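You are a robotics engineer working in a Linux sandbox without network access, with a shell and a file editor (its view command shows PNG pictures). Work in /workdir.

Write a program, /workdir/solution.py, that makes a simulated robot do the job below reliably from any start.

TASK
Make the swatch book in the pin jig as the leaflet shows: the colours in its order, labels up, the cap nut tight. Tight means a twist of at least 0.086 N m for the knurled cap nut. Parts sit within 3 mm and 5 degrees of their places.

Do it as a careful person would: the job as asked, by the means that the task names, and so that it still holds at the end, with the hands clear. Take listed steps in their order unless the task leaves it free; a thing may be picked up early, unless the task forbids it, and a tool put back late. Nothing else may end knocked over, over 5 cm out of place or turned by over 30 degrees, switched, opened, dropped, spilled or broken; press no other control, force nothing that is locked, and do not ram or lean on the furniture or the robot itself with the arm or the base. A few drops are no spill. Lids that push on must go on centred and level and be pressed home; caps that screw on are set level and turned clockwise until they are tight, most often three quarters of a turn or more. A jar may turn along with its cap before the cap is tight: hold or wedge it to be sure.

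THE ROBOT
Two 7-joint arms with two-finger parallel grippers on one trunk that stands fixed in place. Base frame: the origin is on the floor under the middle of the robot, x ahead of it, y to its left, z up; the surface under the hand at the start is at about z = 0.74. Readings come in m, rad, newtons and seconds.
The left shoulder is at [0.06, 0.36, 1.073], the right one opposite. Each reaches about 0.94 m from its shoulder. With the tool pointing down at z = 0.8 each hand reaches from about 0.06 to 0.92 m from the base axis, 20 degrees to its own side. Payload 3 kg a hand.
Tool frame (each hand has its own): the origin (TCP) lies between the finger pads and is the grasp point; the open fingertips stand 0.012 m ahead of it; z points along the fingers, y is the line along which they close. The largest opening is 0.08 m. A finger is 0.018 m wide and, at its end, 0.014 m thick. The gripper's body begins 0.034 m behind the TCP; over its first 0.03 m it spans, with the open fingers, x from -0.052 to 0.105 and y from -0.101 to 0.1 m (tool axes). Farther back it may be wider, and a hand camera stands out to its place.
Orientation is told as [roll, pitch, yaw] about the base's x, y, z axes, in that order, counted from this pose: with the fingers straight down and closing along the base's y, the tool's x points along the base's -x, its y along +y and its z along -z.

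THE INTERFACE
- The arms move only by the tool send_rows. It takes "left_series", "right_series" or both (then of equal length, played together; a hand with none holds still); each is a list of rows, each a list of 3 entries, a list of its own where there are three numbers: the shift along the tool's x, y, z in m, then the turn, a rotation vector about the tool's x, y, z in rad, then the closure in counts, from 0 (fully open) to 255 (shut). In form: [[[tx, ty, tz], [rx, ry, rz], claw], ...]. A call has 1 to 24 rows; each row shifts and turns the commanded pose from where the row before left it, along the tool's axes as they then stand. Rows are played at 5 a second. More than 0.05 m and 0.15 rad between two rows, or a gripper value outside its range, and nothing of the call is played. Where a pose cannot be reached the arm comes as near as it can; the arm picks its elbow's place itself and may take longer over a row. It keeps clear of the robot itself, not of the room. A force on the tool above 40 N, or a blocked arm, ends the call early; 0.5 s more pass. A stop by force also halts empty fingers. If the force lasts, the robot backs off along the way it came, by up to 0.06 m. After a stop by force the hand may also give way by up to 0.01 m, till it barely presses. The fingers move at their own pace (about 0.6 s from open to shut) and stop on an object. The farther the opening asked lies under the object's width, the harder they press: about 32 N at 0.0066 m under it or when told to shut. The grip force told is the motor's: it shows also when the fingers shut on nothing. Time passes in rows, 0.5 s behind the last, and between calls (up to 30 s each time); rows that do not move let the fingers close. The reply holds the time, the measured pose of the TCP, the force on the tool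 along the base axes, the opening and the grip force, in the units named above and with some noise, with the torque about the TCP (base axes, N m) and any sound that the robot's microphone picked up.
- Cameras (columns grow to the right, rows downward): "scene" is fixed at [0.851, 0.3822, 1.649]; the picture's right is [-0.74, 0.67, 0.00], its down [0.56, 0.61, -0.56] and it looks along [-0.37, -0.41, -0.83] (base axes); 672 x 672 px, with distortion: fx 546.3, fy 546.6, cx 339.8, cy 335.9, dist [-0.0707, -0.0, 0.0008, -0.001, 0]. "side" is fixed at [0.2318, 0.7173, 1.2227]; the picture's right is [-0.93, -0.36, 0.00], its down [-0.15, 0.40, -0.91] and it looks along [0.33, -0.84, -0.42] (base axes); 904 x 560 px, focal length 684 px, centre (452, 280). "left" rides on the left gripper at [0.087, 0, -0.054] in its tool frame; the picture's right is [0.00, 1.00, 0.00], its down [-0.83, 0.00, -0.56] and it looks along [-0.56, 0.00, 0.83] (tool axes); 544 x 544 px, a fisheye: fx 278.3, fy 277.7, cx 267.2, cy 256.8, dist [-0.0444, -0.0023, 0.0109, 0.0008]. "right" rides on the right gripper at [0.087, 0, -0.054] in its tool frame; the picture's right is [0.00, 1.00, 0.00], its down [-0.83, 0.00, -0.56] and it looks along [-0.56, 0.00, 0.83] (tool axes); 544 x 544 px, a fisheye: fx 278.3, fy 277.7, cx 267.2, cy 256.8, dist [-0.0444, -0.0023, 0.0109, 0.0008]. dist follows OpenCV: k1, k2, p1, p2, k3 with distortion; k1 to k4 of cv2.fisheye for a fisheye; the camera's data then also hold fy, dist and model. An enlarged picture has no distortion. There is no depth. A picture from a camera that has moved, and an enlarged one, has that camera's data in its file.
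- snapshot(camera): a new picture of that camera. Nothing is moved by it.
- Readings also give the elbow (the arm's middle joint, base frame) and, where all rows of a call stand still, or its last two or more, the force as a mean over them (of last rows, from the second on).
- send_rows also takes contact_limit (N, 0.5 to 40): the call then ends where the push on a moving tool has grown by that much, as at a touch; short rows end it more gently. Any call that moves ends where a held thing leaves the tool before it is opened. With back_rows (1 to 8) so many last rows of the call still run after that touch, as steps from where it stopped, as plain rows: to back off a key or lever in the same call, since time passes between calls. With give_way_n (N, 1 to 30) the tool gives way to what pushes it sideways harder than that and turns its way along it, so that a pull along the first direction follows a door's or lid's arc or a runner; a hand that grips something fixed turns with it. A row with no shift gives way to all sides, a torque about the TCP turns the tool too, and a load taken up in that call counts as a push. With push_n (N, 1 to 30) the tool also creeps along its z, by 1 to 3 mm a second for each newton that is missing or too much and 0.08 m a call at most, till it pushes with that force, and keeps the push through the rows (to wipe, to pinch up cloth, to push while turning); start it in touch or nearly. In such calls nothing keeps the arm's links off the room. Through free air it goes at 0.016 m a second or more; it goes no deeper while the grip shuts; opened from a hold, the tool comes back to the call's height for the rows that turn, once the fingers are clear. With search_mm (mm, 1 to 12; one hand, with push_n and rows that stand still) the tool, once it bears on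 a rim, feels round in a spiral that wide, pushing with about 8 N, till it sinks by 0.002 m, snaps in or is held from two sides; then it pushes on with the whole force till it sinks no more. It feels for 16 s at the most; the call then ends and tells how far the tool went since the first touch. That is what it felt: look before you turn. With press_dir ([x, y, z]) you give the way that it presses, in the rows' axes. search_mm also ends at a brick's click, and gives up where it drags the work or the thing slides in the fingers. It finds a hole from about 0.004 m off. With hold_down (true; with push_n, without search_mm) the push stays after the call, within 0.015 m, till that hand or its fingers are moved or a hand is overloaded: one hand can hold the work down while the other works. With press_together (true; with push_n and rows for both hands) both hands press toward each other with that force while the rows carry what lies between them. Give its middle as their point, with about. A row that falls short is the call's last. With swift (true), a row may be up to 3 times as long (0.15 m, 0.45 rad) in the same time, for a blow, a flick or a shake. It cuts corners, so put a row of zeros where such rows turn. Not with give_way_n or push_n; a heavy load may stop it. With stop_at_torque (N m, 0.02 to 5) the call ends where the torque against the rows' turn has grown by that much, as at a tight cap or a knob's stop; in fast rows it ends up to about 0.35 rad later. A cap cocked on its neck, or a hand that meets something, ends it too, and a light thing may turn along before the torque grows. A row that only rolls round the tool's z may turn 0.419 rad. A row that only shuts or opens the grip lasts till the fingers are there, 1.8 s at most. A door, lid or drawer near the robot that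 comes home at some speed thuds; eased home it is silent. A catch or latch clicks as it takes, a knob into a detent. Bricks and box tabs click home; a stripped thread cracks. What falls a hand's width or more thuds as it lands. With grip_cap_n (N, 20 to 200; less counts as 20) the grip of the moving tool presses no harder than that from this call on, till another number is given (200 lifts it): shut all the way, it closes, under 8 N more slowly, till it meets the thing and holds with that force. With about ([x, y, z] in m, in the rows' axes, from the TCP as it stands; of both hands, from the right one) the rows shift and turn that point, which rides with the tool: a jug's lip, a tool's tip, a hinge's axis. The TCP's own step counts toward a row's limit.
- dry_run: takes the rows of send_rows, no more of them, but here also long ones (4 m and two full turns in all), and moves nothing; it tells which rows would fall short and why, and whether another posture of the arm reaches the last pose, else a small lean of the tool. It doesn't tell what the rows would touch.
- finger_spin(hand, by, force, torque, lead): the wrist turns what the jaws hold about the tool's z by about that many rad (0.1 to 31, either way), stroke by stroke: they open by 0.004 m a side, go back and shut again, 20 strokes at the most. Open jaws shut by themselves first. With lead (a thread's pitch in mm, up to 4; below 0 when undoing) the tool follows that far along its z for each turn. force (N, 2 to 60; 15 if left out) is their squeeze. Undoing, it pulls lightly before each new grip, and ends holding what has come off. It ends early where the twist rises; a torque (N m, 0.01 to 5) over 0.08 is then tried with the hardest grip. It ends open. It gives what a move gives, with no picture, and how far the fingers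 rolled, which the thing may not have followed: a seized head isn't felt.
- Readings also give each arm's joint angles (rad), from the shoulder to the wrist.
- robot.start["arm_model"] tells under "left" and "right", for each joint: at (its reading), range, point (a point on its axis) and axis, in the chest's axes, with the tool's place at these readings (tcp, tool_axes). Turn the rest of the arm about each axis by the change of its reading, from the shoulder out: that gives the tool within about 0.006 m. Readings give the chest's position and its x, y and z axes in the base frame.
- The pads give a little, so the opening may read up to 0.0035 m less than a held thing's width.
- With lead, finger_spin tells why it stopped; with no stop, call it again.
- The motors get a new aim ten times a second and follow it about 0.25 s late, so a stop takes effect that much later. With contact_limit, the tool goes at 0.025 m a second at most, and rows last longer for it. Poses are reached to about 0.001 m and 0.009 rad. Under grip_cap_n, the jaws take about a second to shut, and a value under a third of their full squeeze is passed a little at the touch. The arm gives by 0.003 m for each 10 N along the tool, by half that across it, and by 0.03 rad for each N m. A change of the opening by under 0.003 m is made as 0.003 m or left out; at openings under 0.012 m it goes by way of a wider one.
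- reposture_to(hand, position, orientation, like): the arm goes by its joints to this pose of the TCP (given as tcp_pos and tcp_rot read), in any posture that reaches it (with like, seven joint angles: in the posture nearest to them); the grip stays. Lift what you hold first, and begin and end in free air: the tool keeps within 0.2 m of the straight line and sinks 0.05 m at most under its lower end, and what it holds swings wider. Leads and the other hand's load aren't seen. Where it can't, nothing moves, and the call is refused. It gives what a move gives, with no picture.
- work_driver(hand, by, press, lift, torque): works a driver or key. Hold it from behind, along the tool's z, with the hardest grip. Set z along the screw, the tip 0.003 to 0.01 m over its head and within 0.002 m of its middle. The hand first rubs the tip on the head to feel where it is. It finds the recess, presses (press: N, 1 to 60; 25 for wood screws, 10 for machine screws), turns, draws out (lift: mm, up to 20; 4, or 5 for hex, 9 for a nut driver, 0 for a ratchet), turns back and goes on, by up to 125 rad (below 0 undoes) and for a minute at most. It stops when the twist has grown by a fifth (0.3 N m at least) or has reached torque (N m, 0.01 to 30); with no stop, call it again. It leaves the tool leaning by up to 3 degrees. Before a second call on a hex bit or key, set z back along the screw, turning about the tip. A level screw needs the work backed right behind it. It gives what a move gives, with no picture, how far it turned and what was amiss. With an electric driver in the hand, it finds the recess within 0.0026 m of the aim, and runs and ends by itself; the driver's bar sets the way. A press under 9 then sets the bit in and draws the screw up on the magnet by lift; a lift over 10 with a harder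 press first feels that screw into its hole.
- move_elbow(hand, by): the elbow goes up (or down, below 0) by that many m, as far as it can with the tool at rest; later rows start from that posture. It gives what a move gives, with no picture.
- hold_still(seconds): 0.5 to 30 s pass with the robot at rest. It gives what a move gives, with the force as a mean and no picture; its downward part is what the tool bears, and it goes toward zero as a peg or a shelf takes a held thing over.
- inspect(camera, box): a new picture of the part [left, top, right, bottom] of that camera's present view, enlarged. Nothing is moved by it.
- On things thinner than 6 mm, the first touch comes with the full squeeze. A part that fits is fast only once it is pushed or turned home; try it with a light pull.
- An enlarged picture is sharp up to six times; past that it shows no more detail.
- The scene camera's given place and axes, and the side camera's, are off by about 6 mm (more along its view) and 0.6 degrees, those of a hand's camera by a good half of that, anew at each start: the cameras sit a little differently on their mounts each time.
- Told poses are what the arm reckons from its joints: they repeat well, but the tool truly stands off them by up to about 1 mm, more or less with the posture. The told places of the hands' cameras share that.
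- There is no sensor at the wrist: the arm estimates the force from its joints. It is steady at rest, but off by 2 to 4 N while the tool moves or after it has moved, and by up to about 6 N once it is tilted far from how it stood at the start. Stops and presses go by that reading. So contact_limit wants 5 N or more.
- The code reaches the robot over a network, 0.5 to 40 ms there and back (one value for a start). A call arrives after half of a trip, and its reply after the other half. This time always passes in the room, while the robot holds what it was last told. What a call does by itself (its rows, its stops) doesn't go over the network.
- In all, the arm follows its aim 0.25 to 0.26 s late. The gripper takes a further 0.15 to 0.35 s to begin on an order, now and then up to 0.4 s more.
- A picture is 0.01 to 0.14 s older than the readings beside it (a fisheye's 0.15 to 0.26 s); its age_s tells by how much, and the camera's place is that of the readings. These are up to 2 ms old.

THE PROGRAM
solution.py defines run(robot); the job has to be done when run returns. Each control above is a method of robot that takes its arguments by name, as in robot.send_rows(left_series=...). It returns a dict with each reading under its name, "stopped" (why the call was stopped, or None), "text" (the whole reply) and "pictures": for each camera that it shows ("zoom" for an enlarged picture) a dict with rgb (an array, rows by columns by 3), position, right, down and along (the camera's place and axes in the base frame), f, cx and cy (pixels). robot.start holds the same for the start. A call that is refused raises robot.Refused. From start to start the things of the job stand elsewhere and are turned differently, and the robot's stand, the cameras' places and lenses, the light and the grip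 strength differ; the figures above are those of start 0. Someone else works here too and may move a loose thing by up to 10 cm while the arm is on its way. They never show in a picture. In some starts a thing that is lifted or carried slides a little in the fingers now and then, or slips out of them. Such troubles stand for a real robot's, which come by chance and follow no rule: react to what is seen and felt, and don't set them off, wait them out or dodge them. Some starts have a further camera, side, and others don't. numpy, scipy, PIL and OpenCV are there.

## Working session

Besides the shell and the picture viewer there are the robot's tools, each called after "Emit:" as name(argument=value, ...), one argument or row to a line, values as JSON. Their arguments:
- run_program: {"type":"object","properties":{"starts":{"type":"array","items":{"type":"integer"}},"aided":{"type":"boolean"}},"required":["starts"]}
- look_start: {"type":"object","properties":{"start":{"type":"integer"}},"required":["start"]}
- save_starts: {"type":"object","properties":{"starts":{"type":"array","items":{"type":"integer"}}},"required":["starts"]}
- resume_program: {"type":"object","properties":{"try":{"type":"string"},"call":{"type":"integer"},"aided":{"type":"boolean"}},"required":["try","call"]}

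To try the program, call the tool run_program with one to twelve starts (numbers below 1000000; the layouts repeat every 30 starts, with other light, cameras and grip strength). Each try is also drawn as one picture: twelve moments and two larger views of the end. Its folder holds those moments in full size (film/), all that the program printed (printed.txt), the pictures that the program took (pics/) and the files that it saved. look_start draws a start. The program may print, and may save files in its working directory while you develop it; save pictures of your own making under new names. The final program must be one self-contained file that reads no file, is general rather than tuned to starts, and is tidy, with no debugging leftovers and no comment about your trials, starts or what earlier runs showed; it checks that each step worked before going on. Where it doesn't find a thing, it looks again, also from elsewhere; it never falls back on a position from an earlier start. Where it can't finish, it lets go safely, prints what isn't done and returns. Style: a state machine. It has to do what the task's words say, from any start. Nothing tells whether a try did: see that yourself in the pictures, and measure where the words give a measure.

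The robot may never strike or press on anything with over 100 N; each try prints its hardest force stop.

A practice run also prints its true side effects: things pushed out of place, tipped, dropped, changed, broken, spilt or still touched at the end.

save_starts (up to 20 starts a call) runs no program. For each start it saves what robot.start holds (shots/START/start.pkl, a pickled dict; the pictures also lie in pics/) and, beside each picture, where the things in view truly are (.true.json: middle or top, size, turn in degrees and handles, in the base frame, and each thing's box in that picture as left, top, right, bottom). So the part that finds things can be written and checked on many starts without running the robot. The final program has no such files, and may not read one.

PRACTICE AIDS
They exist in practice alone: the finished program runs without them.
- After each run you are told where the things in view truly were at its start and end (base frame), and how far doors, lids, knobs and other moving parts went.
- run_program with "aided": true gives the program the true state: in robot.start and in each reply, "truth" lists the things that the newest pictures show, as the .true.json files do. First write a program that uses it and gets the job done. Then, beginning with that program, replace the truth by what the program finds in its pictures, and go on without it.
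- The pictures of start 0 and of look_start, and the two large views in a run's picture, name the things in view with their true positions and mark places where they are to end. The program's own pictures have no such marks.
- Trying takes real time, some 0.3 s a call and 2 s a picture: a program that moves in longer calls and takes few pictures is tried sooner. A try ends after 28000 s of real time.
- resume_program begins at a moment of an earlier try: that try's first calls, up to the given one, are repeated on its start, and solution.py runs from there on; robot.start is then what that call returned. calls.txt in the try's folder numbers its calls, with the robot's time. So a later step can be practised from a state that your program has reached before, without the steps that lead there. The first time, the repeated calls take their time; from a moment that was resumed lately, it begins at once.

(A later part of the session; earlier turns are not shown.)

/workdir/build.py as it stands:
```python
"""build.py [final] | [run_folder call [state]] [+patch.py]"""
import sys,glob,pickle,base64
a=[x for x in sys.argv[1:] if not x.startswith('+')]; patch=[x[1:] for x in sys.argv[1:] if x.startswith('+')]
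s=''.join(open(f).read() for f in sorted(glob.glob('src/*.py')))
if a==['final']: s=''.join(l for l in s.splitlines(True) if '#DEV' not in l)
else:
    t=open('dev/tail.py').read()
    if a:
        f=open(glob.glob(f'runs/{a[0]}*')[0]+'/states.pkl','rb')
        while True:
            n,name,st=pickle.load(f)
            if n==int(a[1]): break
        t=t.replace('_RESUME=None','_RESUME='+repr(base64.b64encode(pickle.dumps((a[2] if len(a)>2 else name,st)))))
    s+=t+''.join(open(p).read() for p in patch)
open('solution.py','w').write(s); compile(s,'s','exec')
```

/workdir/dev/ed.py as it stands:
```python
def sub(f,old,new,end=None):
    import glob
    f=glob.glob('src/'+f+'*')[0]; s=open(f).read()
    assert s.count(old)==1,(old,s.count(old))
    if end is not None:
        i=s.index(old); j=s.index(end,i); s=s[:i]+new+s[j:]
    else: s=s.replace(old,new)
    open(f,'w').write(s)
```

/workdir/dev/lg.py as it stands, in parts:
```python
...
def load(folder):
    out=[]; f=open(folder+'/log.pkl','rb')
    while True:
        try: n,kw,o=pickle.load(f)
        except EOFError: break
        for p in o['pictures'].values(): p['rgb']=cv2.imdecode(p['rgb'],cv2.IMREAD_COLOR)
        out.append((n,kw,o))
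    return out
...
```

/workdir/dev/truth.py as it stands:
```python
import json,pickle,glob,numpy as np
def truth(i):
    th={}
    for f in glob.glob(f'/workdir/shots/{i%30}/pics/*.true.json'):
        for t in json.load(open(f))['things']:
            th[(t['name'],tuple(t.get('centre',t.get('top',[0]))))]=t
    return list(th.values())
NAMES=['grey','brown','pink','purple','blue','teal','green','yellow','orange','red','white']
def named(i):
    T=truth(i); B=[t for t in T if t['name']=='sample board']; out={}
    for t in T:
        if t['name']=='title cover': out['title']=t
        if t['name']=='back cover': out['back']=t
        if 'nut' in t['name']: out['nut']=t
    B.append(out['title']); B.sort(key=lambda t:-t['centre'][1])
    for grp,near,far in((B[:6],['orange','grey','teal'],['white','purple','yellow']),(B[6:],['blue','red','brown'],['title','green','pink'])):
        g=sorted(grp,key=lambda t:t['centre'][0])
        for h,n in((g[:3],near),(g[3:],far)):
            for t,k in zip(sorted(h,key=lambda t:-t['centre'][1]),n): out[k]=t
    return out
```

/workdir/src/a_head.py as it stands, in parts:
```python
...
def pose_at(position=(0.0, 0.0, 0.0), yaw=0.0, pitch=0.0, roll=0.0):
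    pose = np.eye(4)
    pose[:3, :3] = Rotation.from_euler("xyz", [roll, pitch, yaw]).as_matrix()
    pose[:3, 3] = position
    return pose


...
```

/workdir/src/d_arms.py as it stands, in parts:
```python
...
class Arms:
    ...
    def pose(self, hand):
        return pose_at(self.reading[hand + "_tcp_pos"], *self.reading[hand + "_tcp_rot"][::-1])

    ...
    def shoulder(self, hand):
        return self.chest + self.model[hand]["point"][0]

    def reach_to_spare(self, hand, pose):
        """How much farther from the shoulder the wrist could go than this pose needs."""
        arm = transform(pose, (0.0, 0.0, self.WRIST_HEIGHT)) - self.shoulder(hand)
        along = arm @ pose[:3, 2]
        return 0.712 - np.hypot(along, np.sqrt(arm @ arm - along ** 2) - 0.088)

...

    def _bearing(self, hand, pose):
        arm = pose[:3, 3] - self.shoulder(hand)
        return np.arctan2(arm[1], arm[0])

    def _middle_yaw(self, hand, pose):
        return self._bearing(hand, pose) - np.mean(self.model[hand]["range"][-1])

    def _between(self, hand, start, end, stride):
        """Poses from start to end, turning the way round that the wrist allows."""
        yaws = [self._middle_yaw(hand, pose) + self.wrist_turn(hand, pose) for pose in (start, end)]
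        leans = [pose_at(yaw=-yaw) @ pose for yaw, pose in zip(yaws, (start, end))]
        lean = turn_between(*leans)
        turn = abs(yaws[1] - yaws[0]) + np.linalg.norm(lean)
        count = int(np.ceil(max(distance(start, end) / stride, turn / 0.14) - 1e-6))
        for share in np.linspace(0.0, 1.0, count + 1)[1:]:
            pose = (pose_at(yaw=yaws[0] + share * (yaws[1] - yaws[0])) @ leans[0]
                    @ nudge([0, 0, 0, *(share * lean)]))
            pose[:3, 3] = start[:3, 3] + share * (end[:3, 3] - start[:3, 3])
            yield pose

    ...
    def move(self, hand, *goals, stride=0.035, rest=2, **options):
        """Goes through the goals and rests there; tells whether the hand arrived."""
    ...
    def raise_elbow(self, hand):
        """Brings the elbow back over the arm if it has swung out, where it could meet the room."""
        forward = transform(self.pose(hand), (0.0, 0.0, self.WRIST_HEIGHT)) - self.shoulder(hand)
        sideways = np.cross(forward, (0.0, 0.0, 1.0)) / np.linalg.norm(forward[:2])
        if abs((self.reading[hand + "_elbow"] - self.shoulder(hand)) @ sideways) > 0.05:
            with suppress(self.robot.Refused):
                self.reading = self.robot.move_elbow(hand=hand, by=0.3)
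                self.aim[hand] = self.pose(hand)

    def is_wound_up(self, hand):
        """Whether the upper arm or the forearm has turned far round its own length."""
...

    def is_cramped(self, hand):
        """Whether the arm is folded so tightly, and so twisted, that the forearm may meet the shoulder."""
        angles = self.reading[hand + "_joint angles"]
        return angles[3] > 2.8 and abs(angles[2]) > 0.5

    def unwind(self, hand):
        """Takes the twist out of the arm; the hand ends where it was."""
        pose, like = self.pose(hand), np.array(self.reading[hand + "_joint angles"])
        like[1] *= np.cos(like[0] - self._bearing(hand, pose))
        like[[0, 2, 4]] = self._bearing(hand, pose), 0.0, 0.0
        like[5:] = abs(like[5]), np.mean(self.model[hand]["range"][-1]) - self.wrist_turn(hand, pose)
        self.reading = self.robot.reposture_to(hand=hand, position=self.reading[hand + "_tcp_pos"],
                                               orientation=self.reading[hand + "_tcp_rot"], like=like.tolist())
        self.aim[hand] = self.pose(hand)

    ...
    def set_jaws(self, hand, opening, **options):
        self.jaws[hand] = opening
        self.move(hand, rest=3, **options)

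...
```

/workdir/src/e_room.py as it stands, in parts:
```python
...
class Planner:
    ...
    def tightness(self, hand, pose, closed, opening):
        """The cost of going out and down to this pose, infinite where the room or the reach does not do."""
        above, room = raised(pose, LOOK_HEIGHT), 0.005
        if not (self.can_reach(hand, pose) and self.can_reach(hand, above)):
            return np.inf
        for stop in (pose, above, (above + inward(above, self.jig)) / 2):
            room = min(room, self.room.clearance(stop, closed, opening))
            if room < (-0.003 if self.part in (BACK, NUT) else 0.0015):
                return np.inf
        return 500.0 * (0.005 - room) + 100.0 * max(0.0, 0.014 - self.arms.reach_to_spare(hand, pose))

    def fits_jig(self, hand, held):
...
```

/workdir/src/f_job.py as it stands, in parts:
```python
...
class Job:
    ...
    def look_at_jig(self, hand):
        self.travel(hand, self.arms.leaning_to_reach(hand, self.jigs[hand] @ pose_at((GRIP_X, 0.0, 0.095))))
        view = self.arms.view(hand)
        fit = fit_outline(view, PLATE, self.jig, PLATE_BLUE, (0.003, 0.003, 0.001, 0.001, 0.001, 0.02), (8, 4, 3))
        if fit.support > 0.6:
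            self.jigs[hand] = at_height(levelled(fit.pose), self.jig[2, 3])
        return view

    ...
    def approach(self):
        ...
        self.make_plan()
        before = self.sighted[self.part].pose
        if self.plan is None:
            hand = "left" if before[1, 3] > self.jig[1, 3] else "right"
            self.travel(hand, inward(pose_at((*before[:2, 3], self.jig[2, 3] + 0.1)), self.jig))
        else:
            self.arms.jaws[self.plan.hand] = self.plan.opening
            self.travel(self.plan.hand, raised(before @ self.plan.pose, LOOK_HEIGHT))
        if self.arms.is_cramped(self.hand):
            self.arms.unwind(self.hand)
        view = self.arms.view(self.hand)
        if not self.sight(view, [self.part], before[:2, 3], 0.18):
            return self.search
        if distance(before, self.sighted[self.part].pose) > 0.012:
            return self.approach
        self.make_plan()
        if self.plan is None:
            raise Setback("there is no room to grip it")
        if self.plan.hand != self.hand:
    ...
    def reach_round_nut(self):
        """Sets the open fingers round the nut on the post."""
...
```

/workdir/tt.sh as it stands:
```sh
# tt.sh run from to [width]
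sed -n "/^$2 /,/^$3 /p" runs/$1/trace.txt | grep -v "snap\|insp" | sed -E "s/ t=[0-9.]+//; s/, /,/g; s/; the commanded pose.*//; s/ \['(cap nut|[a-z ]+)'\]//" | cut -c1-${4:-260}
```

```bash
cd /workdir && sh tt.sh 040_start123 0 20 200
```

```text
0 star r  p=[527.1,-149.5,1088.1] r=[0.002,-0.351,0.003] w=0.08 g=0.1 F=[-1.0,2.1,2.0] q=[-0.0,-0.3,0.4,2.4,-0.0,0.7,0.5]
  # == approach
  # plan [-122.4,-176.1,10.3] rpy[0.0,0.0,130.5] right [46.5,0.0,30.0] rpy[0.0,0.0,0.0] 0.0 None
1 send r  p=[325.6,-261.7,858.5] r=[0.0,0.004,2.281] w=0.0205 g=0.1 F=[0.2,1.2,1.9] q=[1.1,-0.4,-1.0,3.0,-0.9,0.5,-1.4]
2 repo r {'position': [0.3256,-0.2617,0.8585],'orientation': [0.0,0.004,2.281],'like': [0.35468113589772976,-0.3140571047014165,0.0,3.032,0.0,0.497,-1.92631886410227]} p=[325.7,-261.7,858.5] r=[0.0,0.
  # find_boards back cover [355.6,-296.0,759.0] rpy[-0.8,0.4,130.6] s=0.96 c=[-0.453 -0.008 -0.02 ] rel=0.00 ev=[ 0.84  0.    0.1  -0.03]
  # plan [-122.4,-175.6,11.0] rpy[0.0,0.0,130.3] right [46.5,0.0,30.0] rpy[0.0,0.0,0.0] 0.0 None
  # == pick
4 move r {'by': 0.3} p=[325.7,-261.7,858.5] r=[0.0,0.004,2.281] w=0.0205 g=0.0 F=[0.1,1.2,1.9] q=[1.1,-0.4,-1.0,3.0,-0.9,0.5,-1.4] !! ['right hand out of reach,approached as far as the arm can: row 1'
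5 send r  p=[325.8,-260.3,816.7] r=[0.0,0.004,2.281] w=0.0205 g=0.1 F=[-1.0,4.7,1.6] q=[1.4,-0.1,-1.3,3.0,-0.7,0.2,-1.5] !! ["right hand out of reach,approached as far as the arm can: row 4 (row 4: th
6 send r  p=[325.6,-260.7,816.5] r=[0.0,0.004,2.281] w=0.0205 g=0.0 F=[-0.8,3.4,0.7] q=[1.4,-0.1,-1.3,3.0,-0.7,0.2,-1.5] !! ["right hand out of reach,approached as far as the arm can: row 1 (row 1: th
  # SETBACK the right hand did not get to where it was sent
  # == recover
7 send r  p=[325.6,-260.7,816.5] r=[0.0,0.004,2.281] w=0.0205 g=0.0 F=[-0.6,3.4,0.5] q=[1.4,-0.1,-1.3,3.0,-0.7,0.2,-1.5]
8 send r  p=[325.2,-260.7,835.9] r=[0.0,0.004,2.281] w=0.0205 g=0.1 F=[-1.5,1.9,2.4] q=[1.2,-0.3,-1.2,3.0,-0.9,0.3,-1.4]
  # == search
9 move r {'by': 0.3} p=[325.3,-260.7,836.1] r=[0.0,0.004,2.281] w=0.0205 g=0.1 F=[-1.4,1.6,2.4] q=[1.2,-0.3,-1.2,3.0,-0.9,0.3,-1.4] !! ['right hand out of reach,approached as far as the arm can: row 1
10 send r  p=[347.5,-270.6,967.9] r=[0.007,0.002,0.0] w=0.0205 g=0.1 F=[-0.2,1.7,2.2] q=[0.7,-0.7,-0.5,3.0,-0.4,0.9,0.6]
  # find_boards {'back cover': 0.97,'grey': 1.0,'brown': 0.92,'pink': 1.0,'blue': 0.61,'teal': 1.0,'yellow': 1.0,'red': 0.88,'title cover': 0.99}
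  # == approach
  # plan [-122.4,-175.9,10.8] rpy[0.0,0.0,130.4] right [46.5,0.0,30.0] rpy[0.0,0.0,0.0] 0.0 None
12 move r {'by': 0.3} p=[347.6,-270.6,967.8] r=[0.005,0.002,0.0] w=0.0205 g=0.0 F=[0.0,2.6,1.7] q=[0.6,-0.7,-0.4,3.0,-0.3,0.9,0.5] !! ['right hand out of reach,approached as far as the arm can: row 1'
13 send r  p=[325.1,-260.8,859.1] r=[0.005,0.003,2.278] w=0.0205 g=0.1 F=[-0.7,2.6,3.3] q=[1.1,-0.4,-1.0,3.0,-0.9,0.5,-1.4]
14 repo r {'position': [0.3251,-0.2608,0.8591],'orientation': [0.005,0.003,2.278],'like': [0.35827470006945406,-0.3157195636460663,0.0,3.032,0.0,0.506,-1.9197177999092956]} p=[325.1,-260.8,859.1] r=[0
  # find_boards back cover [355.6,-295.7,758.8] rpy[-0.3,0.1,130.7] s=0.95 c=[-0.499 -0.011 -0.02 ] rel=0.00 ev=[ 0.88  0.    0.04 -0.02]
  # plan [-122.4,-175.3,10.8] rpy[0.0,0.0,130.4] right [46.5,0.0,30.0] rpy[0.0,0.0,0.0] 0.0 None
  # == pick
16 move r {'by': 0.3} p=[325.1,-260.8,859.1] r=[0.005,0.003,2.278] w=0.0205 g=0.1 F=[-0.8,2.6,3.4] q=[1.1,-0.4,-1.0,3.0,-0.9,0.5,-1.4] !! ['right hand out of reach,approached as far as the arm can: ro
17 send r  p=[325.1,-260.6,838.8] r=[-0.002,0.0,2.276] w=0.0205 g=0.0 F=[-0.4,2.4,3.7] q=[1.2,-0.3,-1.1,3.0,-0.8,0.4,-1.4]
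18 send r {'contact_limit': 7} p=[325.0,-260.9,815.4] r=[-0.002,0.0,2.278] w=0.0205 g=0.0 F=[-1.4,4.0,2.6] q=[1.4,-0.1,-1.3,3.0,-0.7,0.2,-1.5]
  # SETBACK the fingers did not get at it
  # == recover
19 send r  p=[325.0,-260.9,815.4] r=[-0.002,0.0,2.278] w=0.0205 g=0.0 F=[-1.4,4.0,2.6] q=[1.4,-0.1,-1.3,3.0,-0.7,0.2,-1.5]
20 send r  p=[325.3,-260.7,835.5] r=[-0.002,0.0,2.276] w=0.0205 g=0.0 F=[1.0,2.1,1.4] q=[1.2,-0.3,-1.2,3.0,-0.9,0.3,-1.4]
```

```bash
cd /workdir && python - <<'E'
import sys; sys.path.insert(0,'dev')
from ed import sub
sub('d','''    def is_cramped(self, hand):''','''    def unwind(self, hand):
        self.reading = self.robot.reposture_to(
            hand=hand, position=self.reading[hand + "_tcp_pos"], orientation=self.reading[hand + "_tcp_rot"],
            like=self.robot.start[hand + "_joint angles"])
''','''        self.aim[hand] = self.pose(hand)

    def pressing_down''')
sub('d','''    def _bearing(self, hand, pose):''','''    def _middle_yaw(self, hand, pose):
        arm = pose[:3, 3] - self.shoulder(hand)
        model = self.model[hand]
        return np.arctan2(arm[1], arm[0]) + np.sign(model["axis"][-1][2]) * np.mean(model["range"][-1])

''','    def _between')
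sub('f','''        if self.arms.is_cramped(self.hand):
            self.arms.unwind(self.hand)
''','')
sub('e','''        return 500.0 * (0.005 - room) + 100.0 * max(0.0, 0.014 - self.arms.reach_to_spare(hand, pose))
''','''        stretched = max(0.0, 0.014 - self.arms.reach_to_spare(hand, pose))
        folded = max(0.0, self.arms.reach_to_spare(hand, above) - 0.485)
        return 500.0 * (0.005 - room) + 100.0 * (stretched + folded)
''')
E
python dev/lint.py; python build.py 037_start123 29 approach
```

```text
unused ['bool', 'str'] long []
```

Emit:
resume_program(
  try="037_start123",
  call=29,
)

```text
start 123: the program ran to its end; ended at 953 s after 431 calls; force stops 0; side effects: none; picture: runs/041_start123/film.png
truly, at the start (base frame, m): back cover middle [0.356, -0.296, 0.776], turned 41.0 degrees; sample board middle [0.387, 0.102, 0.755], turned -89.0 degrees; sample board middle [0.375, -0.448, 0.755], turned -88.0 degrees; sample board middle [0.531, -0.445, 0.755], turned -90.0 degrees; sample board middle [0.543, 0.105, 0.755], turned -88.0 degrees; sample board middle [0.373, -0.284, 0.755], turned -89.0 degrees; sample board middle [0.388, 0.02, 0.755], turned -90.0 degrees; sample board middle [0.53, -0.363, 0.755], turned -88.0 degrees; sample board middle [0.544, 0.023, 0.755], turned -90.0 degrees; sample board middle [0.385, 0.184, 0.755], turned -88.0 degrees; sample board middle [0.374, -0.366, 0.755], turned -89.0 degrees; sample board middle [0.541, 0.187, 0.755], turned -90.0 degrees; title cover middle [0.529, -0.281, 0.755], turned -89.0 degrees; knurled cap nut middle [0.274, -0.137, 0.746], turned 59.0 degrees; stitcher flywheel middle [0.44, -0.638, 1.195], turned to -0.0 degrees (shut 0.0, open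 360.0); stitcher driver middle [0.334, -0.736, 1.034], slid to -0.0 (shut 0.0, open 0.028)
truly, at the end (base frame, m): back cover middle [0.478, -0.12, 0.777], turned -91.0 degrees; sample board middle [0.478, -0.12, 0.762], turned -91.0 degrees; sample board middle [0.479, -0.12, 0.764], turned -91.0 degrees; sample board middle [0.478, -0.12, 0.767], turned -90.0 degrees; sample board middle [0.478, -0.12, 0.769], turned -91.0 degrees; sample board middle [0.478, -0.12, 0.772], turned -91.0 degrees; sample board middle [0.479, -0.12, 0.774], turned -91.0 degrees; sample board middle [0.479, -0.12, 0.776], turned -91.0 degrees; sample board middle [0.479, -0.12, 0.779], turned -91.0 degrees; sample board middle [0.478, -0.12, 0.781], turned -91.0 degrees; sample board middle [0.478, -0.12, 0.784], turned -91.0 degrees; sample board middle [0.478, -0.12, 0.786], turned -91.0 degrees; title cover middle [0.478, -0.12, 0.789], turned -91.0 degrees; knurled cap nut middle [0.527, -0.121, 0.796], turned 141.0 degrees; back board middle [0.407, 0.33, 0.829], turned -90.0 degrees; punched section middle [0.345, 0.33, 0.829], turned -90.0 degrees
truly, parts that move: stitcher flywheel turns from 0 (shut) to 360 (open) degrees: -0 at the start, -0 to -0 on the way, -0 at the end; stitcher driver slides from 0 (shut) to 28 (open) mm: -0 at the start, -0 to -0 on the way, -0 at the end
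back cover: it caught on the post or a pin
orange: it slipped out of the fingers
orange: it slipped out of the fingers
orange: the fingers did not get at it
The swatch book is done.
```

```bash
cd /workdir && sh tt.sh 041_start123 0 16 200; grep -A14 "== approach \['cap" runs/041_start123/trace.txt | cut -c1-160 | head -20; python dev/ev.py 037; grep -c leant runs/037*/printed.txt | grep -v ":0"
```

```text
0 star r  p=[527.2,-149.4,1088.1] r=[0.002,-0.351,0.004] w=0.08 g=0.0 F=[-1.0,2.1,2.0] q=[-0.0,-0.3,0.4,2.4,-0.0,0.7,0.5]
  # == approach
  # plan [-122.4,-176.1,10.3] rpy[0.0,0.0,130.5] right [46.8,-1.0,29.6] rpy[0.0,-12.6,30.0] 0.9 None
1 send r  p=[326.2,-260.8,858.4] r=[0.001,-0.22,2.805] w=0.0205 g=0.1 F=[-0.8,-0.1,3.3] q=[0.6,-0.2,-0.3,3.0,0.1,0.6,-2.6]
  # find_boards back cover [355.6,-296.1,758.9] rpy[-0.1,0.1,130.6] s=0.96 c=[-0.551 -0.01  -0.017] rel=0.00 ev=[ 0.96  0.    0.01 -0.03]
  # plan [-122.3,-175.7,10.9] rpy[0.0,0.0,130.3] right [46.8,-1.0,29.6] rpy[0.0,-12.6,30.0] 0.9 None
  # == pick
3 send r  p=[326.5,-261.0,810.7] r=[0.001,-0.22,2.805] w=0.0205 g=0.1 F=[0.5,1.9,2.7] q=[0.7,-0.0,-0.4,2.9,0.3,0.4,-2.8]
4 send r {'contact_limit': 7} p=[326.6,-260.2,788.8] r=[0.001,-0.22,2.803] w=0.0205 g=0.0 F=[0.0,0.9,2.9] q=[0.7,0.1,-0.3,2.9,0.6,0.3,-2.9]
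5 send r {'grip_cap_n': 200} p=[326.5,-260.3,788.8] r=[0.001,-0.221,2.803] w=0.0053 g=35.8 F=[-0.1,0.9,2.9] q=[0.7,0.1,-0.3,2.9,0.6,0.3,-2.9]
6 send r  p=[326.0,-260.1,808.3] r=[0.003,-0.221,2.803] w=0.0053 g=36.2 F=[-1.4,2.4,1.8] q=[0.7,0.0,-0.3,2.9,0.4,0.4,-2.8]
  # == carry
  # == align
7 send r  p=[523.6,-120.3,841.8] r=[-0.003,-0.222,0.527] w=0.0053 g=36.2 F=[-0.6,2.9,3.2] q=[1.1,0.4,-0.5,2.4,0.7,0.2,-0.6]
  # fit_held_board [-44.9,24.4,-20.0] rpy[-6.7,10.9,-30.4] s=0.97
  # == lower
9 send r  p=[523.6,-121.9,831.8] r=[0.007,-0.223,0.525] w=0.0053 g=35.7 F=[-2.1,1.6,3.2] q=[1.0,0.4,-0.4,2.4,0.7,0.2,-0.6]
10 send r  p=[523.6,-121.8,831.9] r=[0.007,-0.223,0.525] w=0.0053 g=36.1 F=[-2.1,1.6,3.1] q=[1.0,0.4,-0.4,2.4,0.7,0.2,-0.6]
11 send r {'contact_limit': 8} p=[523.7,-121.7,822.9] r=[0.007,-0.222,0.526] w=0.0053 g=35.6 F=[2.1,2.7,2.4] q=[1.0,0.4,-0.4,2.4,0.8,0.2,-0.6]
  # fit_held_board [-45.2,22.5,-18.9] rpy[-5.2,12.4,-29.0] s=0.88
  # SETBACK it caught on the post or a pin
  # == recover
  # == carry
  # == align
13 send r  p=[522.6,-119.7,840.8] r=[-0.023,-0.234,0.499] w=0.0053 g=35.9 F=[-1.0,0.9,2.6] q=[1.1,0.4,-0.5,2.4,0.7,0.2,-0.5]
  # fit_held_board [-44.9,24.5,-20.2] rpy[-6.6,10.9,-30.4] s=0.93
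  # == lower
15 send r  p=[523.7,-121.3,832.1] r=[0.002,-0.222,0.52] w=0.0053 g=36.1 F=[-0.1,1.3,3.2] q=[1.0,0.4,-0.4,2.4,0.7,0.2,-0.6]
16 send r {'contact_limit': 8} p=[523.7,-121.0,823.0] r=[0.002,-0.222,0.52] w=0.0053 g=35.9 F=[0.9,-1.1,4.4] q=[1.0,0.4,-0.4,2.4,0.8,0.2,-0.6]
  # == approach ['cap nut']
  # plan [-198.2, -24.2, -8.0] rpy[0.0, 0.0, -0.1] left [0.0, 0.0, 13.5] rpy[0.0, 0.0, 0.0] 0.5 None
379 send r  t=734.9 p=[396.7,-430.3,1007.7] r=[0.005,0.002,-0.002] w=0.0655 g=0.1 F=[-1.5,1.7,3.6] q=[0.0,-0.6,-0.2,2.8,-0.1,0.9,-0.1]
380 send l  t=738.5 p=[279.1,-144.7,823.0] r=[0.0,0.002,0.0] w=0.0325 g=0.1 F=[1.8,-0.5,-2.0] q=[0.9,0.4,0.3,2.2,-0.2,0.5,1.3]
381 snap l 
  # find_nuts [[276.2, -137.0, 745.5]]
382 insp l {'box': [230, 201, 330, 301]} !! ['5.26 times; it has an f, cx and cy of its own']
  # see_nut [-0.1, 0.1, 0.1] rpy[0.0, -0.0, 0.0] 1.00
  # plan [-202.6, -16.8, -7.9] rpy[0.0, 0.0, -0.1] right [0.0, 0.0, 13.5] rpy[0.0, 0.0, 0.0] 0.2 None
  # == approach ['cap nut']
  # plan [-202.6, -16.8, -7.9] rpy[0.0, 0.0, -0.1] right [0.0, 0.0, 13.5] rpy[0.0, 0.0, 0.0] 0.2 None
383 send l  t=741.5 p=[398.1,190.6,1007.2] r=[-0.004,0.002,-0.002] w=0.0325 g=0.2 F=[2.3,-0.1,-1.0] q=[0.5,-0.4,-0.0,2.7,-0.0,0.9,0.5]
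384 send r  t=745.0 p=[276.4,-136.5,823.6] r=[-0.002,0.002,-0.002] w=0.0325 g=0.1 F=[-2.5,1.7,3.8] q=[0.1,-0.1,0.8,3.0,0.2,0.2,0.7]
385 snap r 
  # find_nuts [[274.3, -137.4, 745.5]]
386 insp r {'box': [219, 198, 319, 298]} !! ['5.28 times; it has an f, cx and cy of its own']
  # see_nut [0.2, 0.4, 0.0] rpy[0.0, 0.0, 0.0] 1.00
  # plan [-203.1, -16.5, -8.0] rpy[0.0, 0.0, -0.1] right [0.0, 0.0, 13.5] rpy[0.0, 0.0, 0.0] 0.3 None
387 insp r {'box': [220, 194, 320, 294]} !! ['5.27 times; it has an f, cx and cy of its own']
  # shows_bore -0.05
120 197:held yellow [-9.3,0.2,-3.7] [0.0,-0.1,-0.2] s1.00 | 272:held white [-9.3,0.0,-3.2] [0.0,-0.0,0.1] s0.96 | 290:held title [-10.0,0.5,-4.7] [0.1,-0.1,-0.2] s1.00
121 71:held grey [-9.8,0.2,-4.6] [-0.1,0.1,-0.3] s0.98 | 126:held purple [-8.8,0.2,-4.6] [-0.4,-0.4,0.0] s1.00 | 175:held teal [-9.3,0.2,-4.5] [-0.2,-0.1,-0.0] s1.00 | 218:held yellow [-9.2,0.2,-4.3] [0.0,0.0,-0.1] s0.99 | 250:held orange [-9.8,0.1,-3.0] [-0.1,0.1,0.1] s0.99 | 299:held white [-9.9,0.1,-5.3] [0.5,-3.5,-0.0] s0.96 | 312:held white [-10.0,0.2,-4.3] [-0.3,-0.2,-0.3] s0.92
122 57:held grey [-9.8,-0.2,-4.4] [0.2,-0.1,-0.1] s0.97 | 227:held orange [-9.6,-0.2,-5.3] [0.8,-0.2,-0.3] s0.99 | 278:held white [-9.9,-0.3,-3.0] [0.4,0.0,0.2] s0.93 | 302:held title [-9.1,0.1,-5.4] [0.2,0.5,0.0] s0.98
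123 34:SB back/pick:the right hand did not get to where it | 45:SB back/pick:the fingers did not get at it | 57:SB back/pick:the fingers did not get at it | 68:SB back/pick:the fingers did not get at it | 79:SB back/pick:the fingers did not get at it | 87:SB back/approach:there is no room to grip it | 94:SB back/approach:there is no room to grip it | 100:SB back/approach:there is no room to grip it | 106:SB back/approach:there is no room to grip it
124 31:odd back z758.1 [-3.0,5.5,-66.3] s0.96 | 150:held teal [-9.5,-0.1,-4.3] [0.1,0.1,-0.1] s0.99 | 259:held white [-9.2,-0.1,-2.2] [-0.1,0.2,-0.1] s0.97
125 280:held white [-9.6,-0.2,-5.0] [0.0,0.2,-0.0] s0.89 | 287:SB white/lower:it caught on the post or a pin | 289:held white [-9.7,-0.2,-7.3] [0.4,-3.4,0.1] s0.93 | 307:held title [-9.6,0.0,-4.1] [0.3,0.2,-0.1] s1.00
126 114:held purple [-9.7,-0.1,-4.1] [0.0,-0.1,-0.1] s1.00 | 192:held yellow [-9.5,-0.1,-4.4] [0.2,-0.2,-0.2] s1.00 | 224:held orange [-9.4,-0.1,-7.6] [0.3,-3.2,-0.2] s1.00 | 288:held white [-10.0,-0.2,-3.9] [0.6,0.2,0.0] s0.82 | 310:held title [-9.8,0.6,-4.3] [-0.1,0.0,-0.0] s1.00
128 171:held green [-8.9,0.2,-3.8] [-0.2,0.5,-0.1] s1.00 | 227:held orange [-10.0,0.0,-4.4] [0.1,0.5,0.0] s1.00 | 236:SB orange/lower:it caught on the post or a pin | 238:held orange [-10.1,0.1,-4.7] [-0.1,-1.6,0.1] s1.00 | 262:held red [-9.3,0.2,-4.5] [-0.0,0.5,0.1] s1.00 | 312:held title [-8.7,0.2,-4.3] [-0.3,0.2,0.1] s1.00
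131 117:held purple [-9.4,-0.4,-4.1] [0.4,-0.0,0.3] s1.00 | 155:held teal [-10.0,-0.3,-4.9] [-0.4,-0.1,0.0] s1.00 | 265:held white [-9.8,-0.4,-4.9] [0.2,0.1,0.3] s0.97
138 79:held grey [9.6,0.1,-4.4] [-0.5,-0.1,-0.1] s0.93 | 193:held teal [9.1,0.1,-5.0] [-0.3,0.2,0.0] s1.00 | 235:held yellow [-10.0,-0.1,-4.5] [-0.0,-0.2,0.3] s1.00 | 263:held orange [9.4,0.0,-4.9] [-0.4,0.0,-0.2] s1.00
140 30:odd back z759.5 [2.9,-0.3,116.3] s0.65 | 92:SLIP [711.5,-226.7,821.1] | 92:SB pink/align:it slipped out of the fingers | 106:odd pink z758.7 [-1.0,-10.6,2.5] s1.00 | 108:odd pink z758.5 [-1.1,-10.5,2.4] s1.00 | 208:MOVED green [37.  2.] | 264:held orange [-10.1,0.1,-3.4] [0.1,-0.1,-0.1] s1.00 | 320:held white [-9.2,0.1,-3.5] [0.2,-0.0,-0.0] s0.91
146 98:held pink [-10.6,0.4,-13.1] [-0.1,-8.6,0.0] s0.97 | 218:SLIP [533.9,52.4,822.7] | 218:SB orange/align:it slipped out of the fingers | 274:held white [-9.4,0.2,-3.9] [-0.0,0.1,0.1] s0.85 | 298:held title [-9.6,0.5,-5.1] [-0.2,0.2,-0.0] s1.00
```

```bash
cd /workdir && python dev/ev.py 041 | tr '|' '\n' | grep -v "held \(white\|title\|grey\|teal\|purple\|yellow\)"; awk '/== approach \[.orange/{f=1} /== next_part \[.red/{f=0} f' runs/041_start123/trace.txt | grep "plan\|SETB\|== [ps]\|!!" | grep -v "insp\|move" | sed -E "s/ t=[0-9.]+//; s/, /,/g; s/ q=[^ ]*//" | cut -c1-190
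```

```text
123 12:SB back/lower:it caught on the post or a pin 
 189:SLIP [481.0,-73.4,820.6] 
 189:SB orange/align:it slipped out of the fingers 
 199:odd orange z752.0 [21.0,0.3,0.9] s1.00 
 206:odd orange z751.0 [19.7,0.3,1.1] s1.00 
 214:odd orange z751.2 [19.5,0.4,1.6] s1.00 
 221:odd orange z751.0 [18.8,0.4,2.5] s1.00 
 238:SLIP [445.5,-39.0,822.0] 
 238:SB orange/align:it slipped out of the fingers 
 246:odd orange z752.9 [23.8,0.4,0.1] s1.00 
 253:odd orange z751.2 [18.5,0.5,0.2] s1.00 
 255:odd orange z751.3 [19.1,0.4,0.1] s1.00 
 259:SB orange/pick:the fingers did not get at it 
 265:odd orange z750.2 [17.7,0.4,0.3] s1.00 
  # plan [-92.8,304.1,8.4] rpy[0.0,0.0,1.4] left [-0.0,36.2,10.7] rpy[0.0,-11.5,90.0] 3.6 [ 0.001 -0.024  0.   ]
  # plan [-92.9,305.1,8.4] rpy[0.0,0.0,1.3] left [0.0,36.2,10.7] rpy[0.0,-11.5,90.0] 3.7 [ 0.001 -0.024  0.   ]
  # == shove ['orange']
  # plan [-92.3,281.1,8.4] rpy[0.0,0.0,1.3] left [19.0,0.0,5.0] rpy[0.0,0.0,0.0] 0.0 None
  # plan [-91.6,284.8,8.4] rpy[0.0,0.0,1.3] left [19.0,0.0,5.0] rpy[0.0,0.0,0.0] 0.0 None
  # == pick ['orange']
189 send l  p=[481.0,-73.4,820.6] r=[0.007,0.0,0.005] w=0.0465 g=0.0 F=[1.9,1.4,-1.6] !! ['stopped in row 12 (left hand): the held thing left the tool; the commanded pose is now the measured
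  # SETBACK it slipped out of the fingers
  # == search ['orange']
  # plan [-32.3,90.1,1.9] rpy[18.2,0.0,1.1] left [88.5,3.7,8.4] rpy[0.0,-18.2,-90.0] 2.5 [-0.008 -0.     0.   ]
  # plan [-33.1,89.8,4.0] rpy[21.0,0.3,0.8] left [88.4,4.3,8.3] rpy[0.3,-21.0,-90.1] 2.4 [-0.008 -0.    -0.   ]
  # == shove ['orange']
  # plan [-41.1,89.7,1.9] rpy[18.2,0.0,0.7] left [-53.0,-0.2,-0.8] rpy[-17.2,0.0,0.0] 4.3 None
  # plan [-35.9,89.3,1.9] rpy[18.3,0.0,0.9] left [88.5,3.8,8.4] rpy[0.0,-18.3,-90.0] 2.4 [-0.008 -0.     0.   ]
  # == shove ['orange']
  # plan [-43.9,89.2,1.9] rpy[18.1,0.0,0.9] left [-53.0,-0.2,-0.8] rpy[-17.2,0.0,0.0] 4.3 None
  # plan [-39.5,88.3,1.9] rpy[18.3,0.0,1.4] left [88.5,3.8,8.4] rpy[0.0,-18.3,-90.0] 2.4 [-0.008 -0.     0.   ]
  # == shove ['orange']
  # plan [-47.5,88.1,1.9] rpy[18.1,0.0,1.4] left [-47.5,-0.2,-0.8] rpy[-17.2,0.0,0.0] 4.2 None
  # plan [-42.8,87.1,1.9] rpy[18.2,0.0,2.3] left [-53.0,-0.2,-0.8] rpy[-17.2,0.0,0.0] 4.4 None
  # == pick ['orange']
224 send l {'contact_limit': 7} p=[382.6,-35.4,753.2] r=[0.012,0.004,0.046] w=0.066 g=0.1 F=[1.6,-0.1,0.7] !! ["stopped in row 18 (left hand): the force on the tool changed by as much as was
  # == put_down ['orange']
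228 send l {'contact_limit': 7} p=[335.2,17.9,768.7] r=[-0.058,0.005,0.012] w=0.049 g=16.6 F=[1.3,0.6,1.3] !! ["stopped in row 11 (left hand): the force on the tool changed by as much as was
  # plan [-89.8,139.4,8.4] rpy[0.0,0.0,0.5] left [9.5,0.0,5.0] rpy[0.0,0.0,0.0] 0.1 None
  # plan [-91.5,142.0,8.4] rpy[0.0,0.0,0.2] left [19.0,0.0,5.0] rpy[0.0,0.0,0.0] 0.0 None
  # == pick ['orange']
238 send l  p=[445.5,-39.0,822.0] r=[0.007,0.005,0.011] w=0.0465 g=0.0 F=[3.0,-0.1,-1.3] !! ['stopped in row 5 (left hand): the held thing left the tool; the commanded pose is now the measur
  # SETBACK it slipped out of the fingers
  # == search ['orange']
  # plan [-66.0,97.0,6.0] rpy[20.1,0.8,0.4] left [-28.5,-0.2,-0.8] rpy[-17.2,0.0,0.0] 3.3 None
  # plan [-65.1,98.1,4.0] rpy[23.6,0.0,-0.1] left [-0.0,42.7,2.8] rpy[0.0,-23.6,-90.0] 2.5 [ 0.    -0.024 -0.   ]
  # == shove ['orange']
  # plan [-65.1,74.1,-5.6] rpy[0.0,0.0,-0.1] left [-28.5,0.0,7.0] rpy[0.0,0.0,0.0] 3.0 None
  # plan [-65.4,90.5,2.9] rpy[20.3,0.0,-0.0] left [-28.5,-0.2,-0.8] rpy[-17.2,0.0,0.0] 4.3 None
  # plan [-65.4,90.3,2.9] rpy[20.3,0.0,-0.1] left [-28.5,-0.2,-0.8] rpy[-17.2,0.0,0.0] 4.4 None
  # == pick ['orange']
258 send l {'contact_limit': 7} p=[384.2,-30.3,755.2] r=[0.054,0.0,0.002] w=0.0655 g=0.0 F=[0.3,-1.7,-1.0] !! ["stopped in row 17 (left hand): the force on the tool changed by as much as was
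  # SETBACK the fingers did not get at it
  # == search ['orange']
  # plan [-64.1,85.8,1.9] rpy[18.1,-0.0,0.2] left [88.5,3.7,8.4] rpy[-0.0,-18.1,-90.0] 4.4 [-0.072 -0.    -0.   ]
  # plan [-66.9,86.0,1.9] rpy[18.1,0.0,0.1] left [-0.0,42.1,4.4] rpy[0.0,-18.1,-90.0] 2.5 [ 0.    -0.016 -0.   ]
  # == shove ['orange']
  # plan [-66.9,70.0,-5.6] rpy[0.0,0.0,0.1] left [-28.5,0.0,7.0] rpy[0.0,0.0,0.0] 2.9 None
  # plan [-65.6,80.3,-5.6] rpy[0.0,0.0,0.7] left [88.5,0.0,9.0] rpy[0.0,0.0,-90.0] 4.0 [-0.088 -0.001  0.   ]
  # == shove ['orange']
  # plan [-153.6,79.2,-5.6] rpy[0.0,0.0,0.7] left [-38.0,0.0,7.0] rpy[0.0,0.0,0.0] 3.0 None
  # plan [-149.2,79.8,-5.6] rpy[0.0,0.0,0.5] left [-47.5,0.0,7.0] rpy[0.0,0.0,0.0] 3.1 None
  # == pick ['orange']
282 send l {'contact_limit': 7} p=[282.2,-40.7,752.5] r=[0.0,0.003,0.012] w=0.0663 g=0.1 F=[1.4,-0.1,-1.4] !! ["stopped in row 18 (left hand): the force on the tool changed by as much as was
  # == put_down ['orange']
  # plan [-89.8,139.4,9.2] rpy[-1.8,0.0,0.5] left [19.0,0.0,5.0] rpy[0.0,0.0,0.0] 0.0 None
  # plan [-90.1,139.4,9.2] rpy[-1.8,0.0,0.3] left [19.0,0.0,5.0] rpy[0.0,0.0,0.0] 0.0 None
  # == pick ['orange']
301 send l {'contact_limit': 8} p=[497.2,-119.9,799.0] r=[-0.019,-0.005,0.004] w=0.0512 g=21.4 F=[0.9,-1.5,0.8] !! ["stopped in row 3 (left hand): the force on the tool changed by as much as
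```

```bash
cd /workdir && for d in runs/037_start* runs/041*; do echo -n "${d: -3}: "; awk '/== place_nut/{f=1} f' $d/trace.txt | grep "see_nut\|^[0-9]* fing\|SETB" | sed -E "s/.*see_nut \[([^,]*), ([^,]*), ([^]]*)\].* ([0-9.]+)$/(\1,\2,\3|\4)/; s/.*fing.*'torque': ([0-9.]+).*!! \[.(.{0,26}).*/T\1:\2/" | cut -c1-34 | tr '\n' ' '; echo; done; grep -h "^[0-9]* fing" runs/037_start120/trace.txt | tail -2 | sed 's/.*!!//'
```

```text
120: (0.9,0.5,-0.1|0.92) (0.4,1.1,3.9|0.92) T0.07:fingers rolled: 14.992', ' (0.5,-0.1,1.1|0.96) T0.07:fingers rolled: 14.992', ' (0.5,-0.2,-1.5|1.00) T0.07:fingers rolled: 5.288', 's (0.9,-0.1,-1.7|0.96) T0.15:fingers rolled: 0.209', 's (0.8,0.2,-2.0|0.92) 
121: (0.6,-0.4,0.0|1.00) (-0.0,0.8,3.8|0.90) T0.07:fingers rolled: 14.992', ' (0.3,-0.2,1.4|0.96) T0.07:fingers rolled: 14.992', ' (0.3,-0.2,-0.7|0.98) T0.07:fingers rolled: 5.568', 's (0.4,0.1,-1.8|1.00) T0.15:fingers rolled: 0.559', 's (0.4,0.2,-1.8|0.98) 
122: (0.2,-0.8,-0.6|1.00) (0.6,1.2,4.2|0.90) T0.07:fingers rolled: 14.992', ' (0.3,0.3,1.1|1.00) T0.07:fingers rolled: 14.992', ' (0.4,-0.1,-1.2|0.98) T0.07:fingers rolled: 6.178', 's (0.4,0.0,-2.3|0.98) T0.15:fingers rolled: 2.496', 's (0.6,-0.1,-1.9|0.96) T0.13:fingers rolled: 0.384', 's (0.6,0.2,-2.0|0.98) 
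123: 
124: (-0.2,1.0,-1.3|0.85) (0.3,0.7,4.0|0.88) T0.07:fingers rolled: 14.992', ' (0.6,0.0,1.5|0.88) T0.07:fingers rolled: 14.992', ' (0.6,0.1,-0.9|0.94) T0.07:fingers rolled: 6.737', 's (0.5,0.4,-1.5|0.77) T0.15:fingers rolled: 0.96', 'st (0.5,0.1,-2.2|0.77) 
125: (0.5,0.2,-0.7|0.96) (0.3,1.0,3.7|0.90) T0.07:fingers rolled: 14.992', ' (0.5,-0.2,0.9|0.98) T0.07:fingers rolled: 14.992', ' (0.6,-0.3,-1.4|0.98) T0.07:fingers rolled: 4.677', 's (0.8,-0.0,-1.4|0.94) T0.15:fingers rolled: 1.588', 's (0.7,-0.3,-2.1|0.85) 
126: (1.3,0.7,-0.9|0.98) (0.1,1.3,3.7|0.94) T0.07:fingers rolled: 13.456', ' (0.1,0.4,1.6|1.00) T0.07:fingers rolled: 14.992', ' (0.2,0.2,-0.7|1.00) T0.07:fingers rolled: 7.069', 's (0.5,0.1,-1.7|1.00) T0.15:fingers rolled: 0.977', 's (0.6,0.0,-1.8|0.98) 
128: (-0.0,0.3,0.2|0.98) (0.5,1.3,4.1|0.92) T0.07:fingers rolled: 14.469', ' (0.7,0.2,2.1|0.92) T0.07:fingers rolled: 14.992', ' (0.7,0.1,0.0|0.79) T0.07:fingers rolled: 6.388', 's (0.8,0.2,-0.8|0.83) T0.15:fingers rolled: 0.855', 's (0.7,0.7,-0.8|0.79) 
131: (0.6,-0.7,-0.2|0.98) (-0.1,1.0,3.8|0.90) T0.07:fingers rolled: 12.357', ' (-0.0,-0.0,1.8|0.98) T0.07:fingers rolled: 14.992', ' (0.3,-0.1,-0.5|0.98) T0.07:fingers rolled: 8.395', 's (0.3,0.5,-2.1|1.00) T0.15:fingers rolled: 0.192', 's (0.4,0.5,-2.1|0.96) 
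138: (-0.1,0.3,0.3|1.00) (0.1,1.1,4.1|0.92) T0.07:fingers rolled: 14.992', ' (0.3,-0.1,1.5|0.98) T0.07:fingers rolled: 14.992', ' (0.4,-0.2,-0.6|1.00) T0.07:fingers rolled: 5.463', 's (0.7,-0.2,-1.2|0.96) T0.15:fingers rolled: 0.96', 'st (0.3,0.2,-1.9|0.96) 
140: (0.7,0.5,-0.3|0.96) (0.4,1.2,4.3|0.92) T0.07:fingers rolled: 14.992', ' (0.2,0.2,1.2|0.94) T0.07:fingers rolled: 14.992', ' (0.3,0.2,-1.1|0.92) T0.07:fingers rolled: 5.288', 's (0.5,0.2,-1.8|0.88) T0.15:fingers rolled: 0.768', 's (0.4,0.2,-2.2|0.96) 
146: (0.5,-1.1,-0.1|0.88) (0.1,0.0,3.6|0.90) T0.07:fingers rolled: 6.091', 's (0.4,-0.0,2.9|0.98) T0.07:fingers rolled: 14.992', ' (0.5,0.4,0.8|0.94) T0.07:fingers rolled: 14.207', ' (0.8,0.1,-1.6|0.94) T0.15:fingers rolled: 0.209', 's (0.6,0.0,-1.8|0.83) 
123: (-0.0,0.6,-0.0|0.90) (0.2,1.3,4.0|0.92) T0.07:fingers rolled: 14.992', ' (0.4,0.2,1.3|0.98) T0.07:fingers rolled: 14.992', ' (0.3,-0.0,-0.9|0.88) T0.07:fingers rolled: 5.445', 's (0.4,-0.0,-2.2|0.79) T0.15:fingers rolled: 0.855', 's (0.7,-0.0,-1.6|0.81) 
 ['fingers rolled: 5.288', 'strokes: 4', 'stopped: the twist at the wrist rose to the torque asked for']
 ['fingers rolled: 0.209', 'strokes: 2', 'stopped: the twist at the wrist rose to the torque asked for']
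```

```bash
cd /workdir && grep -h "^[0-9]* fing" runs/037_start{146,126,128,131,122}/trace.txt | sed -E "s/ t=.*p=(\[[^]]*\]).*!!/ \1/; s/'//g" | cut -c1-250; python - <<'E'
import sys; sys.path.insert(0,'dev')
from c import *
for d in sorted(glob.glob('runs/037*')):
    print(d[-3:],[(kw['torque'],o[kw['hand']+'_wrist_torque'][2]) for n,kw,o in load(d) if n=='finger_spin'][-2:])
E
```

```text
338 fing r {by: 15.0, force: 15, torque: 0.07, lead: 1.0} [626.0,-70.7,808.2] [fingers rolled: 6.091, strokes: 10]
347 fing r {by: 15.0, force: 15, torque: 0.07, lead: 1.0} [626.2,-69.9,803.9] [fingers rolled: 14.992, strokes: 6]
359 fing r {by: 15.0, force: 15, torque: 0.07, lead: 1.0} [626.3,-70.7,805.9] [fingers rolled: 14.207, strokes: 7, stopped: the twist at the wrist rose to the torque asked for]
365 fing r {by: 2.5, force: 15, torque: 0.15, lead: 0.0} [626.8,-70.5,803.2] [fingers rolled: 0.209, strokes: 2, stopped: the twist at the wrist rose to the torque asked for]
348 fing r {by: 15.0, force: 15, torque: 0.07, lead: 1.0} [626.4,-70.1,807.3] [fingers rolled: 13.456, strokes: 9]
354 fing r {by: 15.0, force: 15, torque: 0.07, lead: 1.0} [626.2,-70.5,803.8] [fingers rolled: 14.992, strokes: 6]
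361 fing r {by: 15.0, force: 15, torque: 0.07, lead: 1.0} [626.6,-69.9,803.8] [fingers rolled: 7.069, strokes: 5, stopped: the twist at the wrist rose to the torque asked for]
373 fing r {by: 2.5, force: 15, torque: 0.15, lead: 0.0} [626.5,-70.6,803.2] [fingers rolled: 0.977, strokes: 2, stopped: the twist at the wrist rose to the torque asked for]
352 fing r {by: 15.0, force: 15, torque: 0.07, lead: 1.0} [626.8,-71.0,808.0] [fingers rolled: 14.469, strokes: 9]
364 fing r {by: 15.0, force: 15, torque: 0.07, lead: 1.0} [627.4,-71.0,807.5] [fingers rolled: 14.992, strokes: 6]
376 fing r {by: 15.0, force: 15, torque: 0.07, lead: 1.0} [627.1,-70.7,804.4] [fingers rolled: 6.388, strokes: 5, stopped: the twist at the wrist rose to the torque asked for]
382 fing r {by: 2.5, force: 15, torque: 0.15, lead: 0.0} [626.9,-70.8,804.0] [fingers rolled: 0.855, strokes: 2, stopped: the twist at the wrist rose to the torque asked for]
328 fing r {by: 15.0, force: 15, torque: 0.07, lead: 1.0} [676.2,-69.9,806.5] [fingers rolled: 12.357, strokes: 9]
341 fing r {by: 15.0, force: 15, torque: 0.07, lead: 1.0} [676.6,-70.3,805.8] [fingers rolled: 14.992, strokes: 6]
347 fing r {by: 15.0, force: 15, torque: 0.07, lead: 1.0} [676.2,-69.7,802.8] [fingers rolled: 8.395, strokes: 5, stopped: the twist at the wrist rose to the torque asked for]
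359 fing r {by: 2.5, force: 15, torque: 0.15, lead: 0.0} [677.2,-68.8,802.5] [fingers rolled: 0.192, strokes: 2, stopped: the twist at the wrist rose to the torque asked for]
338 fing r {by: 15.0, force: 15, torque: 0.07, lead: 1.0} [676.3,-121.1,807.2] [fingers rolled: 14.992, strokes: 6]
350 fing r {by: 15.0, force: 15, torque: 0.07, lead: 1.0} [675.8,-121.6,804.8] [fingers rolled: 14.992, strokes: 6]
357 fing r {by: 15.0, force: 15, torque: 0.07, lead: 1.0} [675.9,-120.1,803.3] [fingers rolled: 6.178, strokes: 5, stopped: the twist at the wrist rose to the torque asked for]
363 fing r {by: 2.5, force: 15, torque: 0.15, lead: 0.0} [676.5,-120.9,803.0] [fingers rolled: 2.496, strokes: 2]
375 fing r {by: 2.5, force: 15, torque: 0.13, lead: 0.0} [676.0,-120.9,802.6] [fingers rolled: 0.384, strokes: 2, stopped: the twist at the wrist rose to the torque asked for]
120 [(0.07, 0.15), (0.15, 0.17)]
121 [(0.07, 0.05), (0.15, 0.0)]
122 [(0.15, -0.03), (0.13, -0.04)]
123 []
124 [(0.07, 0.12), (0.15, 0.16)]
125 [(0.07, -0.14), (0.15, -0.09)]
126 [(0.07, 0.0), (0.15, -0.02)]
128 [(0.07, -0.04), (0.15, -0.05)]
131 [(0.07, 0.02), (0.15, 0.02)]
138 [(0.07, 0.0), (0.15, 0.03)]
140 [(0.07, -0.18), (0.15, -0.05)]
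146 [(0.07, 0.08), (0.15, 0.09)]
```

```bash
cd /workdir && ls dev; cat > dev/p_tq.py <<'E'

def _patch(job,R):
    a=job.arms
    def yaw():
        job.look_at_jig(job.hand)
        return [t['yaw'] for t in R.snapshot(camera=job.hand)['truth'] if 'nut' in t['name']]
    t0=job.tighten
    def t():
        print('snug',yaw()); t0(); print('tight',yaw()); h=job.hand
        job.reach_round_nut(); a.set_jaws(h,0.0,grip_cap_n=200)
        def st():
            o=R.hold_still(seconds=1); return (round(np.degrees(o[h+'_tcp_rot'][2]),1),o[h+'_wrist_torque'][2],[t['yaw'] for t in R.snapshot(camera=h)['truth'] if 'nut' in t['name']][0])
        print(a.reading[h+'_grip_force'],st())
        out=[]
        for k in range(14):
            a.move(h,a.aim[h]@pose_at(yaw=-.04)); out.append(st())
        print([(float(x),y,z) for x,y,z in out])
        a.set_jaws(h,.03); print('open',st()); out=[]
        for k in range(3):
            a.move(h,a.aim[h]@pose_at(yaw=-.04)); out.append(st())
        print([(float(x),y,z) for x,y,z in out])
        return job.finish
    job.tighten=t
E
python build.py 037_start131 347 tighten +dev/p_tq.py
```

```text
base0.py
base1.py
c.py
col.py
dr.py
e1.py
e2.py
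e3.py
e4.py
e5.py
e6.py
ed.py
elb.py
elb2.py
ev.py
jigs.json
lg.py
lint.py
low.py
nut.py
p1.py
p_drop.py
p_el.py
p_flip.py
p_one.py
p_probe.py
p_s.py
p_t.py
p_x.py
p_z.py
smoke.py
t1.py
t10.py
t11.py
t12.py
t13.py
t2.py
t3.py
t4.py
t5.py
t6.py
t7.py
t8.py
t9.py
tail.py
tr.py
tri.py
tri2.py
truth.py
vn.py
vw.py
z.py
z2.py
z3.py
```

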